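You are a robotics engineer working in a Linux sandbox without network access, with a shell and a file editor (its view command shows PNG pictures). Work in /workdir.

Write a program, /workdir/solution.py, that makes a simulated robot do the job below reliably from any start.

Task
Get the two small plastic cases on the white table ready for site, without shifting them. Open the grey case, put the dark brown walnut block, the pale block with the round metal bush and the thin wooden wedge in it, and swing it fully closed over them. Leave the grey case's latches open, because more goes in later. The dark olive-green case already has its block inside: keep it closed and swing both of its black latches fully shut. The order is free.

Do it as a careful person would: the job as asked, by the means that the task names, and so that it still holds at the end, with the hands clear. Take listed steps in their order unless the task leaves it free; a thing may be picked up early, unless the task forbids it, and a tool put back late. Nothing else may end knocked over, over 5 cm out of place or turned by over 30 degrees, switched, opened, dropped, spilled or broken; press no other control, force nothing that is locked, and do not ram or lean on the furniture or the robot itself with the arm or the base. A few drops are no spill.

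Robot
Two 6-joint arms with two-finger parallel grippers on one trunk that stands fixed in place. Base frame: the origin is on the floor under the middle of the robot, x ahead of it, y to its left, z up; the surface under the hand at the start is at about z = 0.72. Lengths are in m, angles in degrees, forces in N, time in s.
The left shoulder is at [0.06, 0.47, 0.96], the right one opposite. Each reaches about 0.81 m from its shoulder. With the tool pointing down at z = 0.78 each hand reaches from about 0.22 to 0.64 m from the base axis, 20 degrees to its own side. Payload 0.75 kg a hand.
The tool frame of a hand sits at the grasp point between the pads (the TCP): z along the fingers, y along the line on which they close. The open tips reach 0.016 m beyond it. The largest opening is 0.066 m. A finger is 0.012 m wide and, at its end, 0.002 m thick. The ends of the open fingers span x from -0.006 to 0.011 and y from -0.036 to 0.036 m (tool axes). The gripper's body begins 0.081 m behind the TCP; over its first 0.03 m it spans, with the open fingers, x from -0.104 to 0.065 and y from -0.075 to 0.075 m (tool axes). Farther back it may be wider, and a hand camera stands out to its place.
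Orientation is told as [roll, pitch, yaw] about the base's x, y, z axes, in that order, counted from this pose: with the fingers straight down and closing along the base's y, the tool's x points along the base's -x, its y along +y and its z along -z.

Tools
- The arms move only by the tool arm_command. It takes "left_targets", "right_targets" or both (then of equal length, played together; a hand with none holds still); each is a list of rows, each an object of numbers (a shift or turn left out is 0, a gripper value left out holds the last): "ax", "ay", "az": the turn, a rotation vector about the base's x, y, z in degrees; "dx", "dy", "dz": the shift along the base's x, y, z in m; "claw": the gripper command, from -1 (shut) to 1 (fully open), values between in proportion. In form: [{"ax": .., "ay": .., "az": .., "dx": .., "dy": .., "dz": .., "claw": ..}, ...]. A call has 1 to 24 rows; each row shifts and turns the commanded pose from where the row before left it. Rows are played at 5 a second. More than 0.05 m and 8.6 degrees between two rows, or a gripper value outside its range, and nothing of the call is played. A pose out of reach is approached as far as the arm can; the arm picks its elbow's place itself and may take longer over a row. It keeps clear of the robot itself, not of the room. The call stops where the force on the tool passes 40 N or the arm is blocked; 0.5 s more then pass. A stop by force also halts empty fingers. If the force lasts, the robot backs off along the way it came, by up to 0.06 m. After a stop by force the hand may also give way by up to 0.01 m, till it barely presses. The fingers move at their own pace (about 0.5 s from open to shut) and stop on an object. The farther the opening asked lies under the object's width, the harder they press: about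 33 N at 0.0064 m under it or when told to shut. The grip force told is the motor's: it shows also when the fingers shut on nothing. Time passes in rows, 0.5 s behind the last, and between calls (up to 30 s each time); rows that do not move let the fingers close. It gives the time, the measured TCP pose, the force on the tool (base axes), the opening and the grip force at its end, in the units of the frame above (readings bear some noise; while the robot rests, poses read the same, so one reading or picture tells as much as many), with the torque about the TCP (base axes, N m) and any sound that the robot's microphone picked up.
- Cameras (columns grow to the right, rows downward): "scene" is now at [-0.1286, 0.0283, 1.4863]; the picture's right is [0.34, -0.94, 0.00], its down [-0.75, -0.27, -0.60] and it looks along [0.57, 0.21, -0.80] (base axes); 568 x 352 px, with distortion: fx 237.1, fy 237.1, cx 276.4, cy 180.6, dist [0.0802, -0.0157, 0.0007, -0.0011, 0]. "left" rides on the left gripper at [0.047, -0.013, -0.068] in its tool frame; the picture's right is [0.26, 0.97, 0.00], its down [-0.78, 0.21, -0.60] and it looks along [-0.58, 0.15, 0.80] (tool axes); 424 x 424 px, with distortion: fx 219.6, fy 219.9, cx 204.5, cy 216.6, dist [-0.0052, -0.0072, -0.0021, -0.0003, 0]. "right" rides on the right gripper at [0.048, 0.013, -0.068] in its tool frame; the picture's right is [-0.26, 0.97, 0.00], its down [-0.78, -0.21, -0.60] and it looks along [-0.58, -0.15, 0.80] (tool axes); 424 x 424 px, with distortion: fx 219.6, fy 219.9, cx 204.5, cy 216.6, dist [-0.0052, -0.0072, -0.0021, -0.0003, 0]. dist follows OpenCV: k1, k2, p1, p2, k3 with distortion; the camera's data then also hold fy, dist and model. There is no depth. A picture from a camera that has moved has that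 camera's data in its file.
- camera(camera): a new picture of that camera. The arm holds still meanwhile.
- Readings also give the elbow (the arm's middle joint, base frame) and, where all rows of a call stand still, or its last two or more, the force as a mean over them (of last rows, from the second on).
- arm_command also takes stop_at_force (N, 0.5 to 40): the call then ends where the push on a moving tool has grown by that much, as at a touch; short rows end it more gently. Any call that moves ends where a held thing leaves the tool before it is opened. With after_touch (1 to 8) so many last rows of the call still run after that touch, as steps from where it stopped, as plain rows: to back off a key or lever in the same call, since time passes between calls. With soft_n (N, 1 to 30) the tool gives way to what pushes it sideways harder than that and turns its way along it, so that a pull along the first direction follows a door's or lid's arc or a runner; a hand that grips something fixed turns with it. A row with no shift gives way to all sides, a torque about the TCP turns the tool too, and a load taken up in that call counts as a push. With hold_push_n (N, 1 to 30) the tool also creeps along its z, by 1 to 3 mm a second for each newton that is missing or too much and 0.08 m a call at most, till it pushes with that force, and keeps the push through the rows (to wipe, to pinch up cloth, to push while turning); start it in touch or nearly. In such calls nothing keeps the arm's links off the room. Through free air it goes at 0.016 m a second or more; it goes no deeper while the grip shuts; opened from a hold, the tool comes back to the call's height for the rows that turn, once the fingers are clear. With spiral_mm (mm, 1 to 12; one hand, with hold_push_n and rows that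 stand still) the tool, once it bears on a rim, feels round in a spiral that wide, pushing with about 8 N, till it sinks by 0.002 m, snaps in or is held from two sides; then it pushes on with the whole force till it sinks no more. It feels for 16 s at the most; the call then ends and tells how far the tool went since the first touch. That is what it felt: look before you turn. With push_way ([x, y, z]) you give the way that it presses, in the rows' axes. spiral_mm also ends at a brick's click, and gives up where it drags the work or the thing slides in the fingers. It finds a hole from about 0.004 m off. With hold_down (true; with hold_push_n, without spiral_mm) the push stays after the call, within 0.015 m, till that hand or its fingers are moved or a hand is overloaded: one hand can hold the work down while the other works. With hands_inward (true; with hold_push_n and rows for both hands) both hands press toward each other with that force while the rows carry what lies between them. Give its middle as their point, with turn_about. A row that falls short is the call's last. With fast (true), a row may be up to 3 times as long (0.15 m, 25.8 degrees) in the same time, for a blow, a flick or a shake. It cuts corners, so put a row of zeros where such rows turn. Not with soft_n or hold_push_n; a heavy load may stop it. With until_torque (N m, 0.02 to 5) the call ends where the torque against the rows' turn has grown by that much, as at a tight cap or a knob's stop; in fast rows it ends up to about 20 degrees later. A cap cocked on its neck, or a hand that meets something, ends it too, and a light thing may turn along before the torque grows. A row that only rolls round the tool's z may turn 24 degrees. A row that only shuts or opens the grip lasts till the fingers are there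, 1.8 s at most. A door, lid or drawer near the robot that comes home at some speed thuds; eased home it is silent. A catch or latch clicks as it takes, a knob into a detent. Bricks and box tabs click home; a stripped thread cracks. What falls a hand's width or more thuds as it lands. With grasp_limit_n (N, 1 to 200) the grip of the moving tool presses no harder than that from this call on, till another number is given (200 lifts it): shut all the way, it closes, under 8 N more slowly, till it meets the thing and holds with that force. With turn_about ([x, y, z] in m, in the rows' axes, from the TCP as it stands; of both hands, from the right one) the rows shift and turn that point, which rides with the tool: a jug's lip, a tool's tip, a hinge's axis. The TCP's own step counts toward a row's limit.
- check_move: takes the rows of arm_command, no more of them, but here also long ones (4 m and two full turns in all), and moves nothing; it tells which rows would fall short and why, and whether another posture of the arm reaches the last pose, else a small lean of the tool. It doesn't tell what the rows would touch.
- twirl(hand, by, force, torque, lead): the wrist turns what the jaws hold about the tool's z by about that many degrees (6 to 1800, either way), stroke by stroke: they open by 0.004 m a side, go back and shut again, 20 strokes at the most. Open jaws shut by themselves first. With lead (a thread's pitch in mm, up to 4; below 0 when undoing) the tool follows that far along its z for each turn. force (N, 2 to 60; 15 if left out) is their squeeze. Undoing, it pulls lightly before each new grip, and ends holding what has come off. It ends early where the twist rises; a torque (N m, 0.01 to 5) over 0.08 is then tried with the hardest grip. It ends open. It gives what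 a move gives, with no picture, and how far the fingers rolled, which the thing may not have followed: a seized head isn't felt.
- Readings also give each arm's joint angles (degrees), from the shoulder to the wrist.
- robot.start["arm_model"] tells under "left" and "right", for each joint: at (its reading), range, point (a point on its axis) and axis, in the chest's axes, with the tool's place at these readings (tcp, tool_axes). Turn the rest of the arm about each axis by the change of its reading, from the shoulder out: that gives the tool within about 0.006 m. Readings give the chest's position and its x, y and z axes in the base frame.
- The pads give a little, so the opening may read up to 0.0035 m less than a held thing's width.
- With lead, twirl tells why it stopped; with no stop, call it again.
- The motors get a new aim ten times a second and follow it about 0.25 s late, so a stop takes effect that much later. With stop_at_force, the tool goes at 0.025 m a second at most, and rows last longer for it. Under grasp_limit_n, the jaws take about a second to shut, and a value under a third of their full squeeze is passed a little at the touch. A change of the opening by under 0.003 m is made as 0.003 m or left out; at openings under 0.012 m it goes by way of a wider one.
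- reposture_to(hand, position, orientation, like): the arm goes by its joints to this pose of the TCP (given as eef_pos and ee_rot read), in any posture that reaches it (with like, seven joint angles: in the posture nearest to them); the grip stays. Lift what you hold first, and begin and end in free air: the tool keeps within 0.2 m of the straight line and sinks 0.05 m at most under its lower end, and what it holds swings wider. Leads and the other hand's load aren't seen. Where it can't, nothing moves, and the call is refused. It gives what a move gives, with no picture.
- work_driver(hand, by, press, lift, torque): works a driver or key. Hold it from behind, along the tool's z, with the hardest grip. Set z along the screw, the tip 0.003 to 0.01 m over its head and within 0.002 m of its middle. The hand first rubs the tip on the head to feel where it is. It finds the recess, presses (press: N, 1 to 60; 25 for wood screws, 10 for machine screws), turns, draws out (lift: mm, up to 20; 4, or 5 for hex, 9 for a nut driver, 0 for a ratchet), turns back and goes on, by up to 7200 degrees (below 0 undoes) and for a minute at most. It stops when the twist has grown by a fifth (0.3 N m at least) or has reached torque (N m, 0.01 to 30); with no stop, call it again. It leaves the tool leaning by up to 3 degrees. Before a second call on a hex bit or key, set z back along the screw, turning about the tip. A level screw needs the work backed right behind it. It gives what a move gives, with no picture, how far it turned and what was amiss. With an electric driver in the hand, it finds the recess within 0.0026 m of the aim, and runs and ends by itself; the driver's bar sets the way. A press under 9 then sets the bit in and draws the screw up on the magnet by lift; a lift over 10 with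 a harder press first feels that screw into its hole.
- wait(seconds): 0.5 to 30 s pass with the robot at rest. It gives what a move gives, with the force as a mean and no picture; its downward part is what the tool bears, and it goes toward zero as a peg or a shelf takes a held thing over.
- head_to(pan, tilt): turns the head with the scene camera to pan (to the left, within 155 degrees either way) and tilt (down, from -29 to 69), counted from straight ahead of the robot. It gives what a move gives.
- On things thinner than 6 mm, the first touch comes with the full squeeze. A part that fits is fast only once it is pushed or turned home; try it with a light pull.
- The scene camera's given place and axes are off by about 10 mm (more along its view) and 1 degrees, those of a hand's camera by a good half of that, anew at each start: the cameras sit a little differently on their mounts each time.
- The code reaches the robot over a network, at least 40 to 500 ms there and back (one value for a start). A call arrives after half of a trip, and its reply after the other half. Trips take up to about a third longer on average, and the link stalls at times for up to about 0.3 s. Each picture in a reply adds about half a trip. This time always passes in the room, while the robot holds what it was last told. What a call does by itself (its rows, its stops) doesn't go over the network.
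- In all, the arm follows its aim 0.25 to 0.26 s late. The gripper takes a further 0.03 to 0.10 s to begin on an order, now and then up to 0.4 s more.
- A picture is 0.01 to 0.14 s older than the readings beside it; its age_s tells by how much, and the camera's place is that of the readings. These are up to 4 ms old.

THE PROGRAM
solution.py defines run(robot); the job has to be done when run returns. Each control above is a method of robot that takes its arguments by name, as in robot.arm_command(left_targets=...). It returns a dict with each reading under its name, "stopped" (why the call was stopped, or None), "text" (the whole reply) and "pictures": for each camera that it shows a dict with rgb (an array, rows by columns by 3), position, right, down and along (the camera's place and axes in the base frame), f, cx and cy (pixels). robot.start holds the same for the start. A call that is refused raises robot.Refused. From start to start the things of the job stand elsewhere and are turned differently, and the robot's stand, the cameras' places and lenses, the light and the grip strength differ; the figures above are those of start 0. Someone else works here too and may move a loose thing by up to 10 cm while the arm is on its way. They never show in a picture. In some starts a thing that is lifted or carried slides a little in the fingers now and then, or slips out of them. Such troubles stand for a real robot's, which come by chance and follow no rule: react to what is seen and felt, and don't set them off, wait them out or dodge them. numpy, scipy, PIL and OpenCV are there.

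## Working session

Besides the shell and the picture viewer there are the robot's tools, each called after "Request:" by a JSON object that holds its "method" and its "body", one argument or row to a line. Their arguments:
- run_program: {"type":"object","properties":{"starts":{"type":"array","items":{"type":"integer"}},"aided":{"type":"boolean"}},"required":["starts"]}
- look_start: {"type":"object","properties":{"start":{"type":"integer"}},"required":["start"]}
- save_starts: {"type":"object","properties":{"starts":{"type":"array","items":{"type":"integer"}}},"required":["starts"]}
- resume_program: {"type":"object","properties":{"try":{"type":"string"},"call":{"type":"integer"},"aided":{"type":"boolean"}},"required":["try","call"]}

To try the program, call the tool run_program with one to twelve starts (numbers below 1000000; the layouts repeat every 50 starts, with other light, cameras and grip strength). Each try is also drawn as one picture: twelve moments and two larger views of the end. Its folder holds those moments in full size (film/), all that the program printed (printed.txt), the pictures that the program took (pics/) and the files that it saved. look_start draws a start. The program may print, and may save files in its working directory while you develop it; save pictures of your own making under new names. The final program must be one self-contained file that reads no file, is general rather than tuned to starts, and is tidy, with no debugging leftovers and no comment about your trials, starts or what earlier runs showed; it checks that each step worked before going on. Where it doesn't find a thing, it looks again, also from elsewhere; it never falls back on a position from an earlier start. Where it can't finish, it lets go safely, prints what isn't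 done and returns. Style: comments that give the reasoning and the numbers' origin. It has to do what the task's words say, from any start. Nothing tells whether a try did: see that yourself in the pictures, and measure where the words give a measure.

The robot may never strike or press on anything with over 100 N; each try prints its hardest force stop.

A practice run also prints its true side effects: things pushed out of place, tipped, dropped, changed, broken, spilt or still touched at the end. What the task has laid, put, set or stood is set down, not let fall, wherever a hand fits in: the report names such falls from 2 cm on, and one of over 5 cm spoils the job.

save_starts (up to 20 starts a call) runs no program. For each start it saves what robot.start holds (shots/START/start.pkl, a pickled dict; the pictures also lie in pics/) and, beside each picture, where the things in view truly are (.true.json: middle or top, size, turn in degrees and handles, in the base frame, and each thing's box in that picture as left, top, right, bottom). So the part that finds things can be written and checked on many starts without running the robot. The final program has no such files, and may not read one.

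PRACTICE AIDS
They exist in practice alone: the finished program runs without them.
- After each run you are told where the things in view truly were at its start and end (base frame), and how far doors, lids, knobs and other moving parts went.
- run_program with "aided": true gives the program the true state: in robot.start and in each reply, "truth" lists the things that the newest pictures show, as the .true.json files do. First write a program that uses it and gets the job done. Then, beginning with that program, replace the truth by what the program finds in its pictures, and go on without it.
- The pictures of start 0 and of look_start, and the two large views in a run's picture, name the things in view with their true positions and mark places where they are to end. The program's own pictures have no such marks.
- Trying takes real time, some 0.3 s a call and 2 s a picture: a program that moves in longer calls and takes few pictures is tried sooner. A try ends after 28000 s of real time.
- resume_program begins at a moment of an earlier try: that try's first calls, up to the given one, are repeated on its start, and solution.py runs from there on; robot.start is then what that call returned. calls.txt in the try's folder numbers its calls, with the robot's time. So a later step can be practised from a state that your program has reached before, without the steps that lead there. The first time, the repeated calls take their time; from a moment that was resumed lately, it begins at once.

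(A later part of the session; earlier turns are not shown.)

```bash
cd /workdir; cat src/20_view.py src/30_shapes.py
```

```text
# ---------------------------------------------------------------- pictures

# Corners of a hull round one shut finger (tool frame), as measured in the hand's own pictures.
FINGER_HULL = np.array([[0.010, 0, 0.017], [-0.003, -0.001, 0.016], [0.023, 0.025, -0.045], [0.023, 0.045, -0.045],
                        [0.028, -0.001, -0.052], [-0.020, -0.001, -0.06], [-0.025, 0.04, -0.065], [-0.01, -0.001, -0.08]])


def camera_pose(picture):
    """Place of a picture's camera and its axes (columns: right, down, along), as told."""
    axes = np.array([picture["right"], picture["down"], picture["along"]]).T
    return np.array(picture["position"], float), Rotation.from_matrix(axes).as_matrix()


class View:
    """A picture of a hand's camera together with the pose that it was taken from."""

    def __init__(self, arm, picture):
        self.arm, self.gap = arm, arm.gap
        self.rgb = np.ascontiguousarray(picture["rgb"], np.uint8)
        self.height, self.width = self.rgb.shape[:2]
        self.focal = np.array([picture["f"], picture.get("fy", picture["f"])])
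        self.centre = np.array([picture["cx"], picture["cy"]])
        self.dist = np.array(picture.get("dist", np.zeros(5)), float)
        # The told camera pose is fresher than the last move's readings, so take the joints from it.
        place, axes = camera_pose(picture)
        tool = axes @ arm.nominal_mount[1].T
        self.q = arm.polish(place - tool @ arm.nominal_mount[0], tool, arm.q)
        self.locate()
        self.tints = {}
        # The square root evens out the contrast between black plastic and the white table.
        self.image = cv2.GaussianBlur(np.sqrt(self.rgb.astype(np.float32) / 255), (0, 0), 0.7)

    def locate(self):
        """Work out the camera's true pose from the arm's present calibration."""
        self.tcp, self.tool, self.joint_points, self.joint_axes = self.arm.forward(self.q + self.arm.offsets)
        self.place = self.tcp + self.tool @ self.arm.mount[0]
        self.axes = self.tool @ self.arm.mount[1]
        self._clear = None

    @property
    def clear(self):
        """Mask of the pixels that the hand's own fingers leave free."""
        if self._clear is None:
            mask = np.pad(np.ones((self.height - 6, self.width - 6), np.uint8), 3)
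            for side in (1, -1):
                finger = (FINGER_HULL + [0, self.gap / 2, 0]) * [1, side, 1]
                outline = self.project(self.tcp + finger @ self.tool.T).round().astype(np.int32)
                cv2.fillConvexPoly(mask, cv2.convexHull(outline), 0)
            self._clear = mask
        return self._clear

    @property
    def logs(self):
        return np.log(cv2.GaussianBlur(self.rgb.astype(np.float32), (0, 0), 1) + 4)

    def tint(self, colour):
        """How well (0 to 1) each pixel has that colour.

        Against the table's white, log(R/G) and log(G/B) measure 0.25 and 0.17 on walnut, 0.22 and
        0.3 to 0.8 on pale wood and brass, and stay under 0.12 and 0.25 on the cases and the rag.
        """
        if colour not in self.tints:
            logs = self.logs - self.arm.white
            red, yellow = logs[..., 0] - logs[..., 1], logs[..., 1] - logs[..., 2]
            if colour == "dark":
                margin = np.minimum(red - 0.13, red - yellow + 0.01)
            elif colour == "pale":      # red no longer counts where it is clipped
                margin = np.minimum(np.where(self.rgb[..., 0] > 245, 1, red - 0.12), yellow - np.maximum(red, 0.22))
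            else:                       # black
                margin = 0.1 * (-0.9 - logs[..., 1])
            self.tints[colour] = np.clip(0.5 + margin / 0.06, 0, 1).astype(np.float32)
        return self.tints[colour]

    def pixels(self, local):
        """Pixels of points in the camera's frame; far outside the picture for points behind it."""
        z = np.maximum(local[..., 2], 1e-4)
        x, y = np.clip(local[..., 0] / z, -1.8, 1.8), np.clip(local[..., 1] / z, -1.8, 1.8)
        k1, k2, p1, p2, k3 = self.dist
        rr = x * x + y * y
        radial = 1 + rr * (k1 + rr * (k2 + rr * k3))
        bent = np.stack([x * radial + 2 * p1 * x * y + p2 * (rr + 2 * x * x),
                         y * radial + 2 * p2 * x * y + p1 * (rr + 2 * y * y)], -1)
        return bent * self.focal + self.centre

    def project(self, points):
        return self.pixels((points - self.place) @ self.axes)

    def local_rays(self, pixels):
        """Directions (z = 1) of pixels in the camera's frame."""
        matrix = np.array([[self.focal[0], 0, self.centre[0]], [0, self.focal[1], self.centre[1]], [0, 0, 1]])
        flat = cv2.undistortPoints(np.asarray(pixels, float).reshape(-1, 1, 2), matrix, self.dist)
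        return np.c_[flat.reshape(-1, 2), np.ones(len(flat))]

    def on_level(self, pixels, z):
        """Where the pixels' rays meet the height z."""
        rays = self.local_rays(pixels) @ self.axes.T
        return self.place + rays * ((z - self.place[2]) / np.minimum(rays[:, 2], -1e-3))[:, None]

    def sees(self, points):
        """Whether points lie within the picture and clear of the hand's own fingers."""
        return sample(self.clear, self.project(points)) > 0


def sample(image, pixels):
    """Bilinear values of an image at an array of pixels of any shape."""
    flat = np.asarray(pixels, np.float32).reshape(-1, 2)
    count = len(flat)
    flat = np.pad(flat, ((0, 512 - count % 512), (0, 0))).reshape(-1, 512, 2)   # remap wants a 2D map
    values = cv2.remap(image, flat, None, cv2.INTER_LINEAR, borderMode=cv2.BORDER_REPLICATE)
    return values.reshape(-1, *image.shape[2:])[:count].reshape(*pixels.shape[:-1], *image.shape[2:])


def table_white(views):
    """The logarithm of the table's colour in one camera: the brightest fifth of its pictures."""
    logs = [view.logs.reshape(-1, 3) for view in views]
    return np.median([np.median(v[v.sum(1) > np.percentile(v.sum(1), 80)], 0) for v in logs], 0)


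# ---------------------------------------------------------------- shapes

class Solid:
    """A convex body: its corners, its faces' planes, and points along its edges."""

    def __init__(self, corners, spacing=0.005):
        self.corners = np.array(corners, float)
        hull = ConvexHull(self.corners)
        self.planes = np.unique(hull.equations.round(6), axis=0)
        edges = []
        for face, neighbours in enumerate(hull.neighbors):
            for other in neighbours[neighbours > face]:
                normals = hull.equations[[face, other], :3]
                if normals[0] @ normals[1] < 0.999:
                    a, b = self.corners[np.intersect1d(hull.simplices[face], hull.simplices[other])]
                    count = int(np.ceil(np.linalg.norm(b - a) / spacing))
                    edges += [(a + (b - a) * (k + 0.5) / count, unit(b - a), *normals) for k in range(count)]
        self.points = np.array(edges)[:, 0]
        self.ways = np.array(edges)[:, 1:]      # for each point: along its edge, and its two faces' normals

    def moved(self, place, axes=np.eye(3)):
        other = copy.copy(self)
        other.corners, other.points = place + self.corners @ axes.T, place + self.points @ axes.T
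        other.ways = self.ways @ axes.T
        normals = self.planes[:, :3] @ axes.T
        other.planes = np.c_[normals, self.planes[:, 3] - normals @ place]
        return other

    def distance(self, points):
        """How far points lie outside (a little too small near edges; below zero inside)."""
        return (points @ self.planes[:, :3].T + self.planes[:, 3]).max(-1)

    def hides(self, points, eye):
        """Whether the straight way from each point to the eye runs through this body."""
        outside = points @ self.planes[:, :3].T + self.planes[:, 3] + 0.0005
        change = (eye - points) @ self.planes[:, :3].T
        crossing = -outside / np.where(np.abs(change) < 1e-9, 1e-9, change)
        enters = np.where(change < 0, crossing, 0).max(-1).clip(0)
        leaves = np.where(change >= 0, crossing, 1).min(-1).clip(None, 1)
        return enters < leaves


def box(x, y, z, spacing=0.005):
    """A box from its three ranges in mm."""
    return Solid(np.array(list(itertools.product(x, y, z))) / 1000, spacing)


def moved(solids, place, axes=np.eye(3)):
    return [solid.moved(place, axes) for solid in solids]


def clearance(these, those):
    """The smallest distance between two groups of solids, counted up to 0.03 m."""
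    least = 0.03
    for a in these:
        low, high = a.corners.min(0), a.corners.max(0)
        for b in those:
            if max((b.corners.min(0) - high).max(), (low - b.corners.max(0)).max()) < least:
                least = min(least, a.distance(b.points).min(), b.distance(a.points).min())
    return least


def ring(x, y, radius, z):
    """Corners of a level rectangle with rounded corners; all in mm, the result in m."""
    return [np.array([x[i] + sx * radius * (np.cos(a) - 1), y[j] + sy * radius * (np.sin(a) - 1), z]) / 1000
            for i, sx in enumerate((-1, 1)) for j, sy in enumerate((-1, 1)) for a in np.radians([0, 30, 60, 90])]


@functools.lru_cache(maxsize=None)
def hand(gap):
    """The hand in its tool frame: the task's figures, and the fingers' taper as seen from the other hand."""
    half = 500 * gap
    finger = np.array([[x, half + y, z] for xs, thick, z in (((-2, 9), 2, 16), ((-26, 27), 25, -45), ((-26, 27), 26, -81))
                       for x in xs for y in (0, thick)]) / 1000
    return [Solid(finger), Solid(finger * [1, -1, 1]), box((-28, 28), (-76, 76), (-105, -80), 0.01),
            box((25, 66), (-30, 30), (-100, -66), 0.01), box((-122, -28), (-45, 45), (-146, -92), 0.01),
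            box((-40, 40), (-40, 40), (-235, -105), 0.01)]


FINGERTIP = np.array([0.0035, 0, 0.016])                    # midway between the tips
FOREARM = box((-40, 280), (-40, 40), (-40, 40), 0.02)       # from the wrist towards the elbow
TABLE_TOP = box((150, 1200), (-800, 1000), (1000 * TABLE - 30, 1000 * TABLE), 1)

# The two cases are one make, with bodies of different depth. They were measured in close pictures.
# Their frame lies in the middle of the hinge: x from the latches to the hinge, z up.
LID = [Solid(ring((-282.5, -4.5), (-104, 104), 18, 0) + ring((-281.5, -5.5), (-103, 103), 18, 22)
             + ring((-270.5, -16.5), (-92.5, 92.5), 10, 29), 0.008),
       box((-293.5, -281.5), (-35, 35), (7, 12.5))]                                         # its lip
LATCH = [box((-1, 3), (-20.5, 20.5), (-2, 54)), box((-9.5, -1), (-15.5, 15.5), (49, 54))]   # upright, about its pivot
LATCH_PIVOTS = np.array([[-0.2915, 0.0705, -0.038], [-0.2915, -0.0705, -0.038]])
LATCH_OPEN = 70
FLOOR = -0.068                              # of the grey case
INSIDE = np.array([[-0.272, -0.015], [-0.094, 0.094]])


class Case:
    """A case where it stands, with the angles (degrees) of its lid and latches."""

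    def __init__(self, name, depth):
        self.name, self.depth = name, depth / 1000
        self.state = np.zeros(4)                # the hinge's place, and the yaw in degrees
        self.lid, self.latches = 0.0, [LATCH_OPEN] * 2
        deep, handle = (-depth, -1), -depth / 2 - 8
        self.walls = [box((-286, -272), (-100, 100), deep, 0.008), box((-15, -3), (-100, 100), deep, 0.008),
                      box((-280, 0), (94, 108), deep, 0.008), box((-280, 0), (-108, -94), deep, 0.008)]
        self.body = [box((-277, -10), (-102, 102), deep, 0.008), box((-262, -22), (-108, 108), (-9, -1), 0.008),
                     box((-288, -276), (-87, 87), (-9, -1))]
        self.front = [Solid([np.array([-318.5 + 8 * np.cos(a), y, handle + 8 * np.sin(a)]) / 1000
                             for a in np.arange(8) * np.pi / 4 for y in (-51, 51)])]
        for side in (1, -1):                    # the ribs on either side of a latch
            self.front += [box((-291, -276), (41 * side, 48 * side), (8 - depth, -5)),
                           box((-291, -274), (92.5 * side, 101 * side), (8 - depth, -4))]

    @property
    def frame(self):
        return self.state[:3], about("z", self.state[3])

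    def at(self, point):
        place, axes = self.frame
        return place + axes @ point

    def lid_solids(self):
        place, axes = self.frame
        return moved(LID, place, axes @ about("y", self.lid))

    def latch_solids(self, which):
        return moved(LATCH, self.at(LATCH_PIVOTS[which]), self.frame[1] @ about("y", -self.latches[which]))

    def solids(self):
        body = self.walls if self.lid > 30 else self.body
        return self.lid_solids() + self.latch_solids(0) + self.latch_solids(1) + moved(body + self.front, *self.frame)

    def put(self, state=None, lid=None, latches=None):
        """A copy of the case, changed."""
        other = copy.copy(self)
        other.state = self.state if state is None else np.array(state, float)
        other.lid = self.lid if lid is None else lid
        other.latches = self.latches if latches is None else latches
        return other


def disc(radius, z):
    return Solid([np.array([radius * np.cos(a), radius * np.sin(a), h]) / 1000
                  for a in np.arange(12) * np.pi / 6 for h in z])


class Piece:
    """One of the things that go into the case. Its frame lies in its middle: x along it, z up."""

    def __init__(self, name, colour, size, home, shape=None, middle=0.0):
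        self.name, self.colour, self.size = name, colour, np.array(size) / 1000
        self.home, self.middle = np.array(home) / 1000, middle      # its place in the case; where along it to grip
        self.shape = shape or [box(*[(-side / 2, side / 2) for side in size])]
        self.pose = None

    def solids(self, pose=None):
        return moved(self.shape, *(pose or self.pose))

    def twins(self, rest):
        """Turns that look alike from above when the piece rests that way, but are not."""
        if self.name == "wedge" or (self.name == "bushed block" and rest[2, 2] < 0.5):
            return [np.eye(3), rest.T @ about("z", 180) @ rest]
        return [np.eye(3)]


def pieces():
    wedge = Solid(np.array([[x, y, z] for x, top in ((-45, 9), (45, -6)) for y in (-15, 15) for z in (-9, top)]) / 1000)
    return [Piece("walnut block", "dark", (130, 60, 40), (-102, 21)),
            Piece("bushed block", "pale", (80, 60, 40), (-219, 21),
                  [box((-40, 40), (-30, 30), (-20, 20)), disc(14, (41, 44)), disc(10, (20, 41))]),
            Piece("wedge", "pale", (90, 30, 18), (-180, -42), [wedge], -0.015)]
```

```bash
cd /workdir; cat src/40_calib.py src/50_find.py
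```

```text
# ---------------------------------------------------------------- calibration

# An open finger's outline as its camera sees it (tool frame): outer ridge, tip edge, inner edge.
FINGER_OUTLINE = np.array([[0.0142, 0.0447, -0.012], [0.0084, 0.0334, 0.0152],
                           [-0.0007, 0.0326, 0.0135], [-0.012, 0.0355, -0.02]])


def fit_mount(arm, views):
    """Find where the camera sits from the outline of the open fingers; returns the fit's weights.

    The fingers are the one thing that stays dark in the same pixels of all views.
    """
    light = np.percentile([view.rgb.mean(2) for view in views], 80, axis=0).astype(np.float32)
    light = cv2.resize(light, None, fx=3, fy=3, interpolation=cv2.INTER_CUBIC)
    dark = cv2.morphologyEx((light < 70).astype(np.uint8), cv2.MORPH_OPEN, np.ones((9, 9)))
    _, labels = cv2.connectedComponents(1 - dark)
    room = (labels == np.argmax(np.bincount(labels[labels > 0]))).astype(np.uint8)     # fills the fingers' windows
    distance = cv2.distanceTransform(room, cv2.DIST_L2, 5) - cv2.distanceTransform(1 - room, cv2.DIST_L2, 5)
    distance = cv2.GaussianBlur(distance, (0, 0), 1.5) / 3
    ridge, near, far, inner = FINGER_OUTLINE
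    points = np.r_[np.linspace(ridge, near, 12)[:-1], np.linspace(near, far, 6)[1:-1], np.linspace(far, inner, 12)[1:]]
    points = np.r_[points, points * [1, -1, 1]]

    def mount(change):
        return arm.nominal_mount[0] + change[:3], turn(change[3:]) @ arm.nominal_mount[1]

    def misses(change):
        place, axes = mount(change)
        return sample(distance, views[0].pixels((points - place) @ axes) * 3 + 1)

    # The task puts a hand camera's error at a good half of 10 mm and 1 degree.
    loose, change = np.diag([0.006 ** -2] * 3 + [0.01 ** -2] * 3), np.zeros(6)
    for tolerance in (20, 20, 10, 10, 5, 5, 2, 2, 1, 1, 1, 1):
        miss = misses(change)
        slopes = np.array([misses(change + step) - misses(change - step) for step in 3e-4 * np.eye(6)]).T / 6e-4
        weight = 1 / (1 + (miss / tolerance) ** 2) / 0.75 ** 2
        normal = slopes.T @ (weight[:, None] * slopes) + loose
        change -= np.linalg.solve(normal, slopes.T @ (weight * miss) + loose @ change)
    if np.median(np.abs(misses(change))) > 0.6:
        arm.mount = arm.nominal_mount
        return loose
    arm.mount = mount(change)
    return np.linalg.inv(np.linalg.inv(normal) + np.diag([0.0002 ** 2] * 3 + [0.003 ** 2] * 3))


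def feature_tracks(views):
    """Spots that show in three or more views, each as a list of (view's index, ray)."""
    sift = cv2.SIFT_create(contrastThreshold=0.008, enable_precise_upscale=True)
    rays, looks = [], []
    for view in views:
        grey = (255 * np.sqrt(cv2.cvtColor(view.rgb, cv2.COLOR_RGB2GRAY) / 255)).astype(np.uint8)
        clear = cv2.erode(view.clear, np.ones((5, 5), np.uint8))
        spots, look = sift.detectAndCompute(grey, clear)
        if len(spots) < 2:
            rays.append(np.zeros((0, 3)))
            looks.append(None)
            continue
        rays.append(view.local_rays([s.pt for s in spots]))
        looks.append(np.sqrt(look / look.sum(1, keepdims=True)))
    parent = {}

    def root(key):
        while parent.setdefault(key, key) != key:
            key = parent[key]
        return key

    matcher = cv2.BFMatcher()
    for a, b in itertools.combinations([k for k, look in enumerate(looks) if look is not None], 2):
        pairs = np.array([(m.queryIdx, m.trainIdx) for m, n in matcher.knnMatch(looks[a], looks[b], k=2)
                          if m.distance < 0.78 * n.distance])
        if len(pairs) < 12:
            continue
        _, fits = cv2.findEssentialMat(rays[a][pairs[:, 0], :2], rays[b][pairs[:, 1], :2], np.eye(3),
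                                       cv2.RANSAC, 0.999, 1.0 / views[a].focal[0])
        if fits is not None and fits.sum() >= 12:
            for i, j in pairs[fits.ravel() > 0]:
                parent[root((a, i))] = root((b, j))
    groups = {}
    for key in list(parent):
        groups.setdefault(root(key), []).append(key)
    return [[(k, rays[k][i]) for k, i in group] for group in groups.values()
            if len(group) >= 3 and len({k for k, _ in group}) == len(group)]


def adjust_bundle(arms, views, mount_weights):
    """Fit each arm's joint offsets and camera mount so that the tracked spots' rays meet.

    The mounts start from what the fingers told, and mount_weights says how firmly. Each view also
    gets a little play of its own, for the readings' rounding. Returns the share of rays that fit
    within a pixel and, for each arm, how far (m) a fingertip may still be off.
    """
    tracks = feature_tracks(views)
    if len(tracks) < 30:
        return 0.0, [1.0] * len(arms)
    which = np.array([k for track in tracks for k, _ in track])
    spot = np.array([n for n, track in enumerate(tracks) for _ in track])
    seen = np.array([ray for track in tracks for _, ray in track])
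    count, shared, focal = len(views), 12 * len(arms), views[0].focal[0]
    first_mounts = [arm.mount for arm in arms]
    prior = np.zeros((shared + 6 * count,) * 2)
    for n, weight in enumerate(mount_weights):
        prior[12 * n:12 * n + 6, 12 * n:12 * n + 6] = np.diag(1 / np.radians([1.2, 1.2, 1.2, 3, 3, 3]) ** 2)
        prior[12 * n + 6:12 * n + 12, 12 * n + 6:12 * n + 12] = weight
    prior[shared:, shared:] = np.diag(np.tile([0.0003 ** -2] * 3 + [0.0007 ** -2] * 3, count))
    state = np.zeros(len(prior))

    def cameras():
        for n, arm in enumerate(arms):
            own = state[12 * n:12 * n + 12]
            arm.offsets = own[:6].copy()
            arm.mount = (first_mounts[n][0] + own[6:9], turn(own[9:]) @ first_mounts[n][1])
        effect = np.c_[np.zeros((6 * count, shared)), np.eye(6 * count)]
        for k, view in enumerate(views):
            view.locate()
            block = effect[6 * k:6 * k + 6, 12 * arms.index(view.arm):]
            block[:3, :6] = cross(view.joint_axes, view.place - view.joint_points).T
            block[3:, :6] = view.joint_axes.T
            block[:3, 6:9] = block[3:, 9:12] = view.tool
        play = state[shared:].reshape(-1, 6)
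        return (np.array([v.place + p[:3] for v, p in zip(views, play)])[which],
                np.array([turn(p[3:]) @ v.axes for v, p in zip(views, play)])[which], effect)

    def total(index, values, length):
        out = np.zeros((length,) + values.shape[1:])
        np.add.at(out, index, values)
        return out

    for tolerance in (20, 8, 3, 1, 0.6):        # pixels; it narrows as the fit closes in
        places, axes, _ = cameras()
        ways = unit(np.einsum("nij,nj->ni", axes, seen))
        across = np.eye(3) - ways[:, :, None] * ways[:, None, :]
        points = np.linalg.solve(total(spot, across, len(tracks)) + 1e-9 * np.eye(3),
                                 total(spot, across @ places[:, :, None], len(tracks)))[:, :, 0]
        for _ in range(5):
            places, axes, effect = cameras()
            reach = points[spot] - places
            local = np.einsum("ni,nij->nj", reach, axes)
            depth = np.maximum(local[:, 2], 0.05)
            miss = (local[:, :2] / depth[:, None] - seen[:, :2]) * focal
            size = np.linalg.norm(miss, axis=1)
            weight = (local[:, 2] > 0.05) / (1 + (size / tolerance) ** 2) / 0.4 ** 2
            lens = np.concatenate([np.broadcast_to(np.eye(2), (len(miss), 2, 2)),
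                                   -local[:, :2, None] / depth[:, None, None]], 2) * (focal / depth)[:, None, None]
            by_point = lens @ axes.transpose(0, 2, 1)
            by_camera = np.concatenate([-by_point, cross(by_point, reach[:, None, :])], 2)
            point_t, camera_t = (weight[:, None, None] * j.transpose(0, 2, 1) for j in (by_point, by_camera))
            # The spots are taken out of the normal equations (Schur complement).
            own = total(spot, point_t @ by_point, len(tracks))
            own = np.linalg.inv(own + np.eye(3) * (1 + 1e-6 * np.trace(own, axis1=1, axis2=2))[:, None, None])
            pull = total(spot, point_t @ miss[:, :, None], len(tracks))
            link = total(spot * count + which, camera_t @ by_point, len(tracks) * count).reshape(-1, 6 * count, 3)
            normal = -np.einsum("pij,pkj->ik", link @ own, link, optimize=True)
            for k, block in enumerate(total(which, camera_t @ by_camera, count)):
                normal[6 * k:6 * k + 6, 6 * k:6 * k + 6] += block
            slope = total(which, camera_t @ miss[:, :, None], count).ravel() - (link @ own @ pull).sum(0).ravel()
            normal = effect.T @ normal @ effect + prior
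            step = -np.linalg.solve(normal, effect.T @ slope + prior @ state)
            state += step
            points -= (own @ (pull + link.transpose(0, 2, 1) @ (effect @ step)[:, None]))[:, :, 0]
    cameras()
    spread, doubts = np.linalg.inv(normal), []
    for n, arm in enumerate(arms):
        view = next(v for v in views if v.arm is arm)
        lever = cross(view.joint_axes, view.tcp - view.joint_points).T
        doubts.append(float(np.sqrt(np.trace(lever @ spread[12 * n:12 * n + 6, 12 * n:12 * n + 6] @ lever.T))))
    return float(np.mean(size < 1)), doubts


# ---------------------------------------------------------------- fitting shapes to pictures

def visible_edges(view, solids, others):
    """Which of the solids' edge points show in a view, and which of these lie on an outline."""
    points, ways = np.vstack([s.points for s in solids]), np.vstack([s.ways for s in solids])
    facing = np.einsum("nkj,nj->nk", ways[:, 1:], view.place - points) > 0
    outline = facing[:, 0] != facing[:, 1]
    crease = facing.all(1) & ((ways[:, 1] * ways[:, 2]).sum(1) < 0.5)
    shown = (outline | crease) & view.sees(points)
    for solid in solids + others:
        shown[shown] = ~solid.hides(points[shown], view.place)
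    return shown, outline


def all_points(solids):
    return np.vstack([solid.points for solid in solids])


def edge_probes(view, solids, others):
    """For the edge points that show: their index, pixel, the way out across the edge, a weight, and whether on an outline."""
    shown, outline = visible_edges(view, solids, others)
    index = np.flatnonzero(shown)
    points, ways = all_points(solids)[index], np.vstack([s.ways for s in solids])[index]
    pixels = view.project(points)
    along = view.project(points + 0.005 * ways[:, 0]) - pixels
    across = unit(along)[:, ::-1] * [1, -1]
    outward = view.project(points + 0.001 * (ways[:, 1] + ways[:, 2])) - pixels
    across[(across * outward).sum(1) < 0] *= -1
    # An edge that is far off or seen end-on tells less, and a crease is fainter than an outline.
    weight = np.minimum(np.linalg.norm(along, axis=1) / 5, 1) * np.where(outline[index], 1, 0.5)
    return index, pixels, across, weight, outline[index]


def edge_profiles(view, probes, reach, colour):
    """How much like an edge the picture is at each half pixel on a line across each edge point (0 to 1)."""
    _, pixels, across, _, outline = probes
    line = pixels[:, None] + across[:, None] * np.arange(-reach - 1, reach + 1.1, 0.5)[:, None]
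    along = 1.5 * across[:, None, ::-1] * [1, -1]
    # Taking the mean along the edge first weakens grain, and edges that run another way.
    values = sum(sample(view.image, line + k * along) for k in (-1, 0, 1)) / 3
    step = np.linalg.norm(values[:, 4:] - values[:, :-4], axis=-1)
    peak = np.maximum(step - gaussian_filter1d(step, 5, axis=1, mode="nearest"), 0)
    profiles = peak / (peak + 0.04)
    if colour:                          # it has to lie inside the edge, and to end at an outline
        inner, outer = (sample(view.tint(colour), line[:, 2:-2] + k * across[:, None]) for k in (-2.5, 2.5))
        profiles *= inner * (1 - 0.6 * outer * outline[:, None])
    return profiles


def fit(views, shape, guess, spread, others=(), colour=None):
    """The state near the guess at which the edges of shape(state) lie best on the pictures' edges.

    spread tells for each number of the state how far off it may be. Returns the state and the
    mean edge strength along the shape there, which is low when the thing isn't there.
    """
    state, spread, chance = np.array(guess, float), np.array(spread, float), np.random.default_rng(0)
    for scale in (1, 0.3):
        solids = shape(state)
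        nudged = [all_points(shape(state + step)) for step in np.diag(0.05 * spread)]
        probes = [edge_probes(view, solids, list(others)) for view in views]
        weights = np.concatenate([probe[3] for probe in probes])
        if weights.sum() < 5:
            return state, 0.0
        # To first order a change of the state slides each point along its line across the edge.
        slopes = np.vstack([np.transpose([((view.project(p[index]) - pixels) * across).sum(1) / 0.05 for p in nudged])
                            for view, (index, pixels, across, *_) in zip(views, probes)])
        swing = np.linalg.norm(slopes, axis=1)
        reach = int(np.clip(2.5 * scale * np.percentile(swing, 80), 5, 50))
        profiles = np.vstack([edge_profiles(view, probe, reach, colour) for view, probe in zip(views, probes)])
        rows = np.arange(len(profiles))
        # Cross-entropy search: draw changes, keep the best, and narrow the draw and the blur together.
        change, cloud = np.zeros(len(state)), np.eye(len(state)) * scale ** 2
        for _ in range(7):
            blur = np.sqrt(np.median(((slopes @ cloud) * slopes).sum(1)))
            table = gaussian_filter1d(profiles, 0.5 + 0.4 * blur, axis=1, mode="constant")
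            trials = chance.multivariate_normal(change, cloud, 400)
            cells = np.rint(2 * (trials @ slopes.T + reach)).astype(int).clip(0, 4 * reach)
            doubt = (((state - guess) / spread + trials) ** 2).sum(1)
            best = trials[np.argsort(-(table[rows, cells] @ weights) * (1 - 0.01 * doubt))[:16]]
            change, cloud = best.mean(0), 0.15 * cloud + np.atleast_2d(np.cov(best.T))
        state = state + change * spread
    cells = np.rint(2 * (slopes @ change + reach)).astype(int).clip(2, 4 * reach - 2)
    strength = np.max([profiles[rows, cells + k] for k in range(-2, 3)], axis=0)
    return state, float(strength @ weights / (weights.sum() + 8))     # a few points alone prove little


def top_view(views, xs, ys, z, picture=lambda view: view.image):
    """The mean of the views, laid on a grid at the height z: what lies at that height is sharp in it."""
    grid = np.stack([*np.meshgrid(xs, ys, indexing="ij"), np.full((len(xs), len(ys)), z)], -1)
    total, weights = 0, 1e-3
    for view in views:
        steep = -unit(grid - view.place)[..., 2]
        weight = (view.sees(grid) * np.maximum(steep - 0.3, 0))[..., None]
        total = total + weight * sample(picture(view), view.project(grid)).reshape(*grid.shape[:2], -1)
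        weights = weights + weight
    return (total / weights).astype(np.float32), weights[..., 0]


def case_guesses(views, case, count=5):
    """Likely states of a shut case, from the outline of its lid anywhere within the arms' reach."""
    cell, z = 0.004, TABLE + case.depth
    xs, ys = np.arange(0.25, 0.95, cell), np.arange(-0.55, 0.65, cell)
    top, _ = top_view(views, xs, ys, z + 0.025)
    top = cv2.GaussianBlur(top, (0, 0), 1)
    slope = np.stack(np.gradient(top, axis=(0, 1)))
    sides = [((x, y), 0) for x in (-0.133, 0.133) for y in np.arange(-0.08, 0.081, 0.004)]
    sides += [((x, y), 1) for y in (-0.102, 0.102) for x in np.arange(-0.112, 0.113, 0.004)]
    yaws, scores = np.arange(-45, 46, 3), []
    for yaw in yaws:
        axes, score = about("z", yaw)[:2, :2], 0
        for way in (0, 1):
            step = np.linalg.norm(np.tensordot(axes[:, way], slope, 1), axis=-1).astype(np.float32)
            outline = np.zeros((91, 91), np.float32)
            for point in (p for p, w in sides if w == way):
                outline[tuple(np.rint(45 + axes @ point / cell).astype(int))] = 1
            score = score + cv2.filter2D(step / (step + 0.02), -1, outline, borderType=cv2.BORDER_CONSTANT)
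        scores.append(score)
    scores, guesses = np.array(scores), []
    for _ in range(count):
        k, i, j = np.unravel_index(scores.argmax(), scores.shape)
        guesses.append(np.r_[np.array([xs[i], ys[j], z]) + about("z", yaws[k]) @ [0.1435, 0, 0], yaws[k]])
        scores[:, max(i - 4, 0):i + 5, max(j - 4, 0):j + 5] = 0
    return guesses


def fit_piece(views, piece, pose, spread, others):
    """Fit a piece's pose; spread holds how far it may be off along x, y, z (m) and about them (degrees)."""
    def posed(state):
        return pose[0] + state[:3], turn(np.radians(state[3:])) @ pose[1]

    state, strength = fit(views, lambda state: piece.solids(posed(state)), np.zeros(6),
                          np.maximum(spread, 1e-6), others, piece.colour)
    return strength, posed(state)


def piece_guesses(views, piece, count=3):
    """Likely poses of a piece, on its foot or on its side, from the patches of its colour."""
    cell = 0.004
    xs, ys = np.arange(0.18, 0.78, cell), np.arange(-0.3, 0.7, cell)
    spots = np.stack(np.meshgrid(*[np.arange(-24, 25) * cell] * 2, indexing="ij"), -1)
    guesses = []
    for rest in (np.eye(3), about("x", 90)):
        half = np.abs(rest @ piece.size) / 2
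        z = TABLE + 0.003 + half[2]         # midway between the table and the case's floor
        top, _ = top_view(views, xs, ys, z, lambda view: view.tint(piece.colour))
        yaws, scores = np.arange(0, 180, 10), []
        for yaw in yaws:
            outside = (np.abs(spots @ about("z", yaw)[:2, :2]) - half[:2]).max(-1)
            inner, border = outside < 0, (outside > 0.004) & (outside < 0.024)
            scores.append(cv2.filter2D(top, -1, (inner / inner.sum() - border / border.sum()).astype(np.float32)))
        scores = np.array(scores)
        for _ in range(count):
            k, i, j = np.unravel_index(scores.argmax(), scores.shape)
            if scores[k, i, j] > 0.2:
                guesses += [(np.array([xs[i], ys[j], z]), about("z", yaws[k]) @ rest @ twin) for twin in piece.twins(rest)]
            scores[:, max(i - 8, 0):i + 9, max(j - 8, 0):j + 9] = 0
    return guesses


def find_piece(views, piece, others):
    """The best fitting pose of a piece anywhere on the table or in the case, with its edge strength."""
    fits = [fit_piece(views, piece, guess, [0.008, 0.008, 0.003, 0, 0, 8], others) for guess in piece_guesses(views, piece)]
    return max(fits, key=lambda found: found[0], default=(0.0, None))


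def tall_things(views, cases):
    """Solids over the wide black patches on the table, such as the tool tote, up to 0.34 m high."""
    cell = 0.005
    xs, ys = np.arange(0.24, 0.8, cell), np.arange(-0.5, 0.85, cell)
    black = top_view(views, xs, ys, TABLE, lambda view: view.tint("black"))[0][..., 0] > 0.9
    grid = np.stack([*np.meshgrid(xs, ys, indexing="ij"), np.full(black.shape, TABLE + 0.04)], -1)
    for case in cases:
        black &= case.body[0].moved(*case.frame).distance(grid) > 0.06
    count, labels = cv2.connectedComponents(cv2.morphologyEx(black.astype(np.uint8), cv2.MORPH_OPEN, np.ones((11, 11))))
    solids = []
    for label in range(1, count):
        outline = cv2.approxPolyDP(cv2.convexHull(np.argwhere(labels == label).astype(np.int32)), 1, True)[:, 0]
        solids.append(Solid([[xs[i], ys[j], z] for i, j in outline for z in (TABLE, TABLE + 0.34)], 0.01))
    return solids
```

```bash
cd /workdir; cat src/60_plan.py; cat dev/t25.py; cat dev/lib.py; cat dev/collect.py; cat dev/build.py
```

```text
# ---------------------------------------------------------------- planning

CARRY = 0.095       # a lift that takes a piece from the table or the case's floor 0.02 m over the rim


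def hand_at(pose, gap):
    return moved(hand(round(gap, 3)), *pose)


def forearm_at(arm, q):
    points = arm.forward(q)[2]
    along = unit(points[3] - points[4])
    side = unit(cross(UP, along))
    return [FOREARM.moved(points[4], np.c_[along, side, cross(along, side)])]


def strain(arm, pose):
    """How awkward a pose is: 0 if easy, 1 with the arm nearly straight or the wrist's axes in line, inf if out of reach."""
    q = arm.solve(pose)
    if q is None:
        return np.inf
    elbow, wrist = np.degrees(q[[2, 4]])
    return np.inf if elbow < 12 or wrist < 6 else max((35 - elbow) / 23, (20 - wrist) / 14, 0)


def rest_frame(piece):
    """Axes along, across and up for the face that a piece lies on, in its own frame, and its half sizes along them."""
    rest = max((about("x", angle) for angle in (0, 90, 180, 270)), key=lambda r: (piece.pose[1] @ r)[2, 2])
    return rest, np.abs(rest.T @ piece.size) / 2


class Grasp:
    """A way to hold a piece by its long sides: the tool's pose in the piece's frame, and what that costs."""

    def __init__(self, piece, offset, tilt, height, flip):
        rest, half = rest_frame(piece)
        axes = about("y", tilt) @ about("z", flip) @ TOOL_DOWN
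        self.depth = 2 * half[2] - height                   # of the fingertips under the piece's top
        tip = np.array([piece.middle + offset, 0, height - half[2]]) + axes[:, 2] * [0.016, 0, 0] * (piece.name != "wedge")
        self.hold = rest @ (tip - axes @ FINGERTIP), rest @ axes
        self.width = 2 * half[1]
        self.gap = min(self.width + 0.016, FULL_GAP)
        self.cost = (offset / 0.02) ** 2 + (tilt / 30) ** 2 + (height > 0.012)


def grasps(piece):
    """All grasps that are worth a try, the best first."""
    reach = int(1000 * piece.size[0] / 2) - 12
    heights = (0.003,) if piece.name == "wedge" else (0.010, 0.020)
    offsets = [mm / 1000 for mm in range(-48, 49, 6) if abs(mm + 1000 * piece.middle) <= reach]
    if piece.name == "wedge":           # its thin end is too low for the fingers
        offsets = [offset for offset in offsets if offset < 0.02]
    every = itertools.product(offsets, range(-40, 41, 10), heights, (0, 180))
    return sorted((Grasp(piece, *choice) for choice in every), key=lambda grasp: grasp.cost)


def spots(piece, case, packed):
    """Free places for a piece on the case's floor as (cost, pose), those nearest to its own place first."""
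    rest, half = rest_frame(piece)
    others, found = [solid for other in packed for solid in other.solids()], []
    for yaw, x, y in itertools.product((0, 180, 90, 270), np.arange(-0.255, -0.03, 0.006), np.arange(-0.072, 0.073, 0.006)):
        extent = np.abs(about("z", yaw) @ half)[:2]
        to_wall = min((np.array([x, y]) - extent - INSIDE[:, 0]).min(), (INSIDE[:, 1] - [x, y] - extent).min())
        if to_wall > 0.008:
            cost = np.sum(((np.array([x, y]) - piece.home) / 0.02) ** 2) + 3 * (yaw % 180 > 0)
            found.append((cost, joined(case.frame, (np.array([x, y, FLOOR + half[2]]), about("z", yaw) @ rest.T))))
    found.sort(key=lambda spot: spot[0])
    return [spot for spot in found if clearance(piece.solids(spot[1])[:1], others) > 0.008]


def squeeze(room, enough):
    """The cost of having less room than enough."""
    return np.inf if room < 0.001 else 6 * max(1 - room / enough, 0) ** 2 + (room < enough)


def best_spot(arm, hold, gap, free, obstacles, limit=np.inf):
    """The cheapest of the free spots that the hand, holding a piece so, can go down to: (cost, pose)."""
    best, tried = (limit, None), 0
    for cost, spot in free:
        if cost >= best[0] or tried > 60:
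            break
        tool = joined(spot, hold)
        wrist = tool[0] - 0.2 * tool[1][:, 2]
        if np.linalg.norm(wrist - arm.points[1]) > 0.605:   # the arm's length from shoulder to wrist
            continue
        tried += 1
        room = min(clearance(hand_at(pose, gap), obstacles) for pose in (tool, raised(tool, 0.05), raised(tool, CARRY)))
        cost += squeeze(room, 0.012)
        if cost < best[0]:
            cost += 2 * max(strain(arm, tool), strain(arm, raised(tool, CARRY)))
            best = min(best, (cost, spot), key=lambda option: option[0])
    return best


def best_grasp(arm, piece, free, obstacles, banned=()):
    """The grasp that serves best both for picking the piece up and for setting it down, or None."""
    best = np.inf, None
    for grasp in grasps(piece):
        if grasp.cost + free[0][0] >= best[0]:
            break
        tool = joined(piece.pose, grasp.hold)
        if any(np.linalg.norm(tool[0] - place) < 0.015 for place in banned):
            continue
        room = min(clearance(hand_at(tool, grasp.gap), obstacles + piece.solids()[1:]),
                   clearance(hand_at(tool, grasp.width), piece.solids()[1:]))
        if grasp.cost + squeeze(room, 0.008) >= best[0]:
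            continue
        awkward = max(strain(arm, pose) for pose in (tool, backed(tool, 0.07), raised(tool, CARRY)))
        if awkward == np.inf:
            continue
        room = min(room, clearance(forearm_at(arm, arm.solve(tool)), obstacles),
                   *(clearance(hand_at(raised(tool, rise), grasp.width), obstacles) for rise in (0.015, 0.03, 0.05, 0.08)))
        cost = grasp.cost + squeeze(room, 0.008) + 2 * awkward
        if cost + free[0][0] < best[0]:
            more, spot = best_spot(arm, grasp.hold, grasp.gap, free, obstacles, best[0] - cost)
            if spot is not None:
                grasp.room, grasp.spot = room, spot
                best = cost + more, grasp
    return best[1]
exec(open('/workdir/dev/lib.py').read())
def tote(g): return [box((280,570),(590,900),(720,1060),0.01).moved(np.array([g.state[0]-0.683,g.state[1]-0.256,0]))]
if __name__=='__main__':
  for s in range(int(sys.argv[1]),int(sys.argv[2])):
    a=Arm(Fake(start_of(s)),'left'); g=true_case(s).put(lid=82); o=true_case(s,False).put(latches=[0,0]); P=true_pieces(s); packed=[];out=[];t=time.time()
    for p in (P[0],P[2],P[1]):
        obs=g.solids()+o.solids()+tote(g)+[x for r in P if r is not p for x in r.solids()]
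        free=spots(p,g,packed); G=best_grasp(a,p,free,obs)
        if G is None: out.append(p.name+' NONE'); continue
        loc=joined(inverted(g.frame),G.spot); tool=joined(G.spot,G.hold)
        out.append(f"{p.name[:3]} c{G.cost:.1f} x{G.hold[0][0]*1000:.0f} t{np.degrees(np.arccos(-tool[1][2,2])):.0f} room {G.room*1000:.0f} at {(loc[0][:2]*1000).round()} y{np.degrees(np.arctan2(-tool[1][1,0],-tool[1][0,0])):.0f}")
        p.pose=G.spot; packed.append(p)
    print(s,f'{time.time()-t:.0f}s',' | '.join(out),flush=True)
import glob,pickle,json,sys,time,os
sys.path.insert(0,'/workdir/dev')
for f in sorted(glob.glob('/workdir/src/*.py')): exec(compile(open(f).read(),f,'exec'))
from ov import grid
np.set_printoptions(suppress=True,linewidth=180)
class Fake:
    def __init__(s,start): s.start=start
def load6(s,run='006'):
    start,log=pickle.load(open(f'/workdir/runs/{run}_start{s}/log.pkl','rb'))
    r=Fake(start);arms={h:Arm(r,h) for h in('left','right')}
    V=[View(arms[h],start['pictures'][h]) for h in arms]
    for h,o,p in log:
        if h=='scene': continue
        arms[h].note(o);V.append(View(arms[h],p))
    return start,list(arms.values()),V
def truth(s):
    T={}
    for c in ['scene','left','right']:
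        for t in json.load(open(f'/workdir/shots/{s}/pics/000_{c}.true.json'))['things']:
            n=t['name']
            if 'latch' in n: n=('olive ' if t['pivot'][2]>0.78 else 'grey ')+n
            T[n]=t
    return T
S6=[0,2,3,6,7,8,11,22]
def start_of(s): return pickle.load(open(f'/workdir/shots/{s}/start.pkl','rb'))
def arms_of(s,f='/workdir/dev/mounts2.pkl'):
    M=pickle.load(open(f,'rb'));r=Fake(start_of(s));A={}
    for h in('left','right'):
        a=Arm(r,h);a.mount=M[s,h][0];a.offsets=M[s,h][3];A[h]=a
    return A
def load_pic(A,f,gap=0.066):
    j=json.load(open(f+'.json')); j['rgb']=cv2.imread(f+'.png')[...,::-1]
    a=A[f.split('_')[-1]]; place,axes=camera_pose(j); tool=axes@a.nominal_mount[1].T; p=place-tool@a.nominal_mount[0]
    q=np.radians(a.robot.start[a.side+'_joint angles'])[a.JOINTS]; p0,R0=a.forward(q)[:2]; sp=turn_between(R0,tool)
    for k in np.linspace(0,1,9)[1:]: q,ok=a.inverse(p0+(p-p0)*k,turn(sp*k)@R0,q)
    a.q=q;a.gap=gap; return View(a,j)
def wire(v,segs,S=3,crop=None,gamma=0.5,col=(0,0,255)):
    im=cv2.resize(v.rgb[...,::-1],None,fx=S,fy=S,interpolation=cv2.INTER_CUBIC); im=(255*(im/255.)**gamma).astype(np.uint8)
    for a,b in segs:
        px=(v.project(np.linspace(a,b,6))+.5)*S-.5
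        cv2.polylines(im,[(px*16).round().astype(np.int32)],False,col,1,cv2.LINE_AA,4)
    if crop: im=im[crop[1]*S:crop[3]*S,crop[0]*S:crop[2]*S]
    return im
def box_segs(lo,hi,o=0):
    C=np.array([[(lo,hi)[i][0],(lo,hi)[j][1],(lo,hi)[k][2]] for i in(0,1) for j in(0,1) for k in(0,1)])+o
    return [(C[a],C[b]) for a in range(8) for b in range(a) if bin(a^b).count('1')==1]
def tri(obs):
    N=np.zeros((3,3));r=np.zeros(3)
    for v,px in obs:
        w=unit(v.local_rays([px])[0]@v.axes.T);P=np.eye(3)-np.outer(w,w);N+=P;r+=P@v.place
    X=np.linalg.solve(N,r);return X,[np.linalg.norm(v.project(X)-px).round(1) for v,px in obs]
def dots(v,solids,others=[],S=3,gamma=0.5,im=None,col=(0,0,255)):
    if im is None:
        im=cv2.resize(v.rgb[...,::-1],None,fx=S,fy=S,interpolation=cv2.INTER_CUBIC); im=(255*(im/255.)**gamma).astype(np.uint8)
    sh,ol=visible_edges(v,solids,others); P=np.vstack([s.points for s in solids])
    for p,o in zip((v.project(P[sh])+.5)*S-.5,ol[sh]): cv2.circle(im,tuple((p*16).round().astype(int).tolist()),18,col if o else (0,255,0),-1,cv2.LINE_AA,4)
    return im
def crop_to(im,v,P,S,size):
    c=((v.project(P).mean(0))*S).astype(int); x=np.clip(c[0]-size[0]//2,0,im.shape[1]-size[0]); y=np.clip(c[1]-size[1]//2,0,im.shape[0]-size[1]); return im[y:y+size[1],x:x+size[0]]
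def true_case(s,grey=True):
    T=truth(s); c=Case('grey',74) if grey else Case('olive',113); pre='grey ' if grey else 'olive '
    h=np.array(T['pull jig case lid' if grey else 'hinge jig case lid']['pivot']); l=np.array(T[pre+'left latch']['pivot']); r=np.array(T[pre+'right latch']['pivot']); m=(l+r)/2
    yaw=np.degrees(np.arctan2(h[1]-m[1],h[0]-m[0])); c.state=np.r_[h,yaw]; return c
def cal6(s):
    start,arms,V=load6(s); M=pickle.load(open('/workdir/dev/mounts2.pkl','rb'))
    for a in arms: a.mount=M[s,a.side][0]; a.offsets=M[s,a.side][3]
    for v in V: v.locate()
    for a in arms: a.white=table_white([v for v in V if v.arm is a])
    return start,arms,V
TN=['rough walnut block','bushed block','oak wedge']
def true_pieces(s):
    T=truth(s); P=pieces()
    for p,n in zip(P,TN): p.pose=(np.array(T[n]['centre']),about('z',T[n]['yaw']))
    return P
def camera_pose(picture):
    axes = np.array([picture["right"], picture["down"], picture["along"]]).T
    return np.array(picture["position"], float), Rotation.from_matrix(axes).as_matrix()
import pickle
def go(arm,p,R,claw=1):
    p=np.array(p,float); p0,Ra=arm.command
    rv=np.degrees(turn_between(Ra,R)); d=p-p0
    n=int(max(1,np.ceil(np.linalg.norm(d)/0.04),np.ceil(np.linalg.norm(rv)/7.5)))
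    rows=[dict(zip(['dx','dy','dz','ax','ay','az'],map(float,np.r_[d,rv]/n)),claw=claw) for _ in range(n)]+[{}]*3
    o=arm.robot.arm_command(**{arm.side+'_targets':rows}); arm.note(o); arm.command=(p,R)
    print(arm.side,p,((arm.read[0]-p)*1000).round(1),np.degrees(arm.q).round(),o['stopped'])
LV=[([0.33,0.25,1.00],(0,15,-15)),([0.44,0.25,0.96],(0,25,-15)),([0.44,0.36,0.96],(0,12,-50)),([0.32,0.36,1.05],(-15,5,-30)),([0.27,0.28,0.93],(0,-12,0)),([0.30,0.14,0.97],(12,5,15)),([0.38,0.12,0.96],(15,5,45)),([0.33,0.12,1.04],(0,12,-20)),([0.30,0.36,1.02],(0,10,0))]
RV=[([0.33,-0.09,1.02],(0,12,15)),([0.40,-0.12,0.97],(0,18,15)),([0.42,-0.24,0.98],(0,12,50)),([0.32,-0.24,1.07],(15,5,30)),([0.26,-0.12,0.95],(0,-12,0)),([0.28,-0.02,0.99],(-5,5,-15)),([0.34,0.0,0.98],(8,-5,-40)),([0.30,-0.32,1.02],(0,10,20))]
def run(robot):
    L=Arm(robot,'left');R=Arm(robot,'right');log=[]
    go(R,[0.30,-0.32,1.05],tool_axes(0,10,20))
    for a,V in((L,LV),(R,RV)):
        for p,r in V:
            go(a,p,tool_axes(*r)); o=robot.camera(camera=a.side); log.append((a.side,a.reply,o['pictures'][a.side]))
    o=robot.camera(camera='scene'); log.append(('scene',None,o['pictures']['scene']))
    pickle.dump((robot.start,log),open('log.pkl','wb'))
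import glob,sys
parts=[open(f).read() for f in sorted(glob.glob('/workdir/src/*.py'))]
parts+=[open(f).read() for f in sys.argv[1:]]
open('/workdir/solution.py','w').write(''.join(parts))
```

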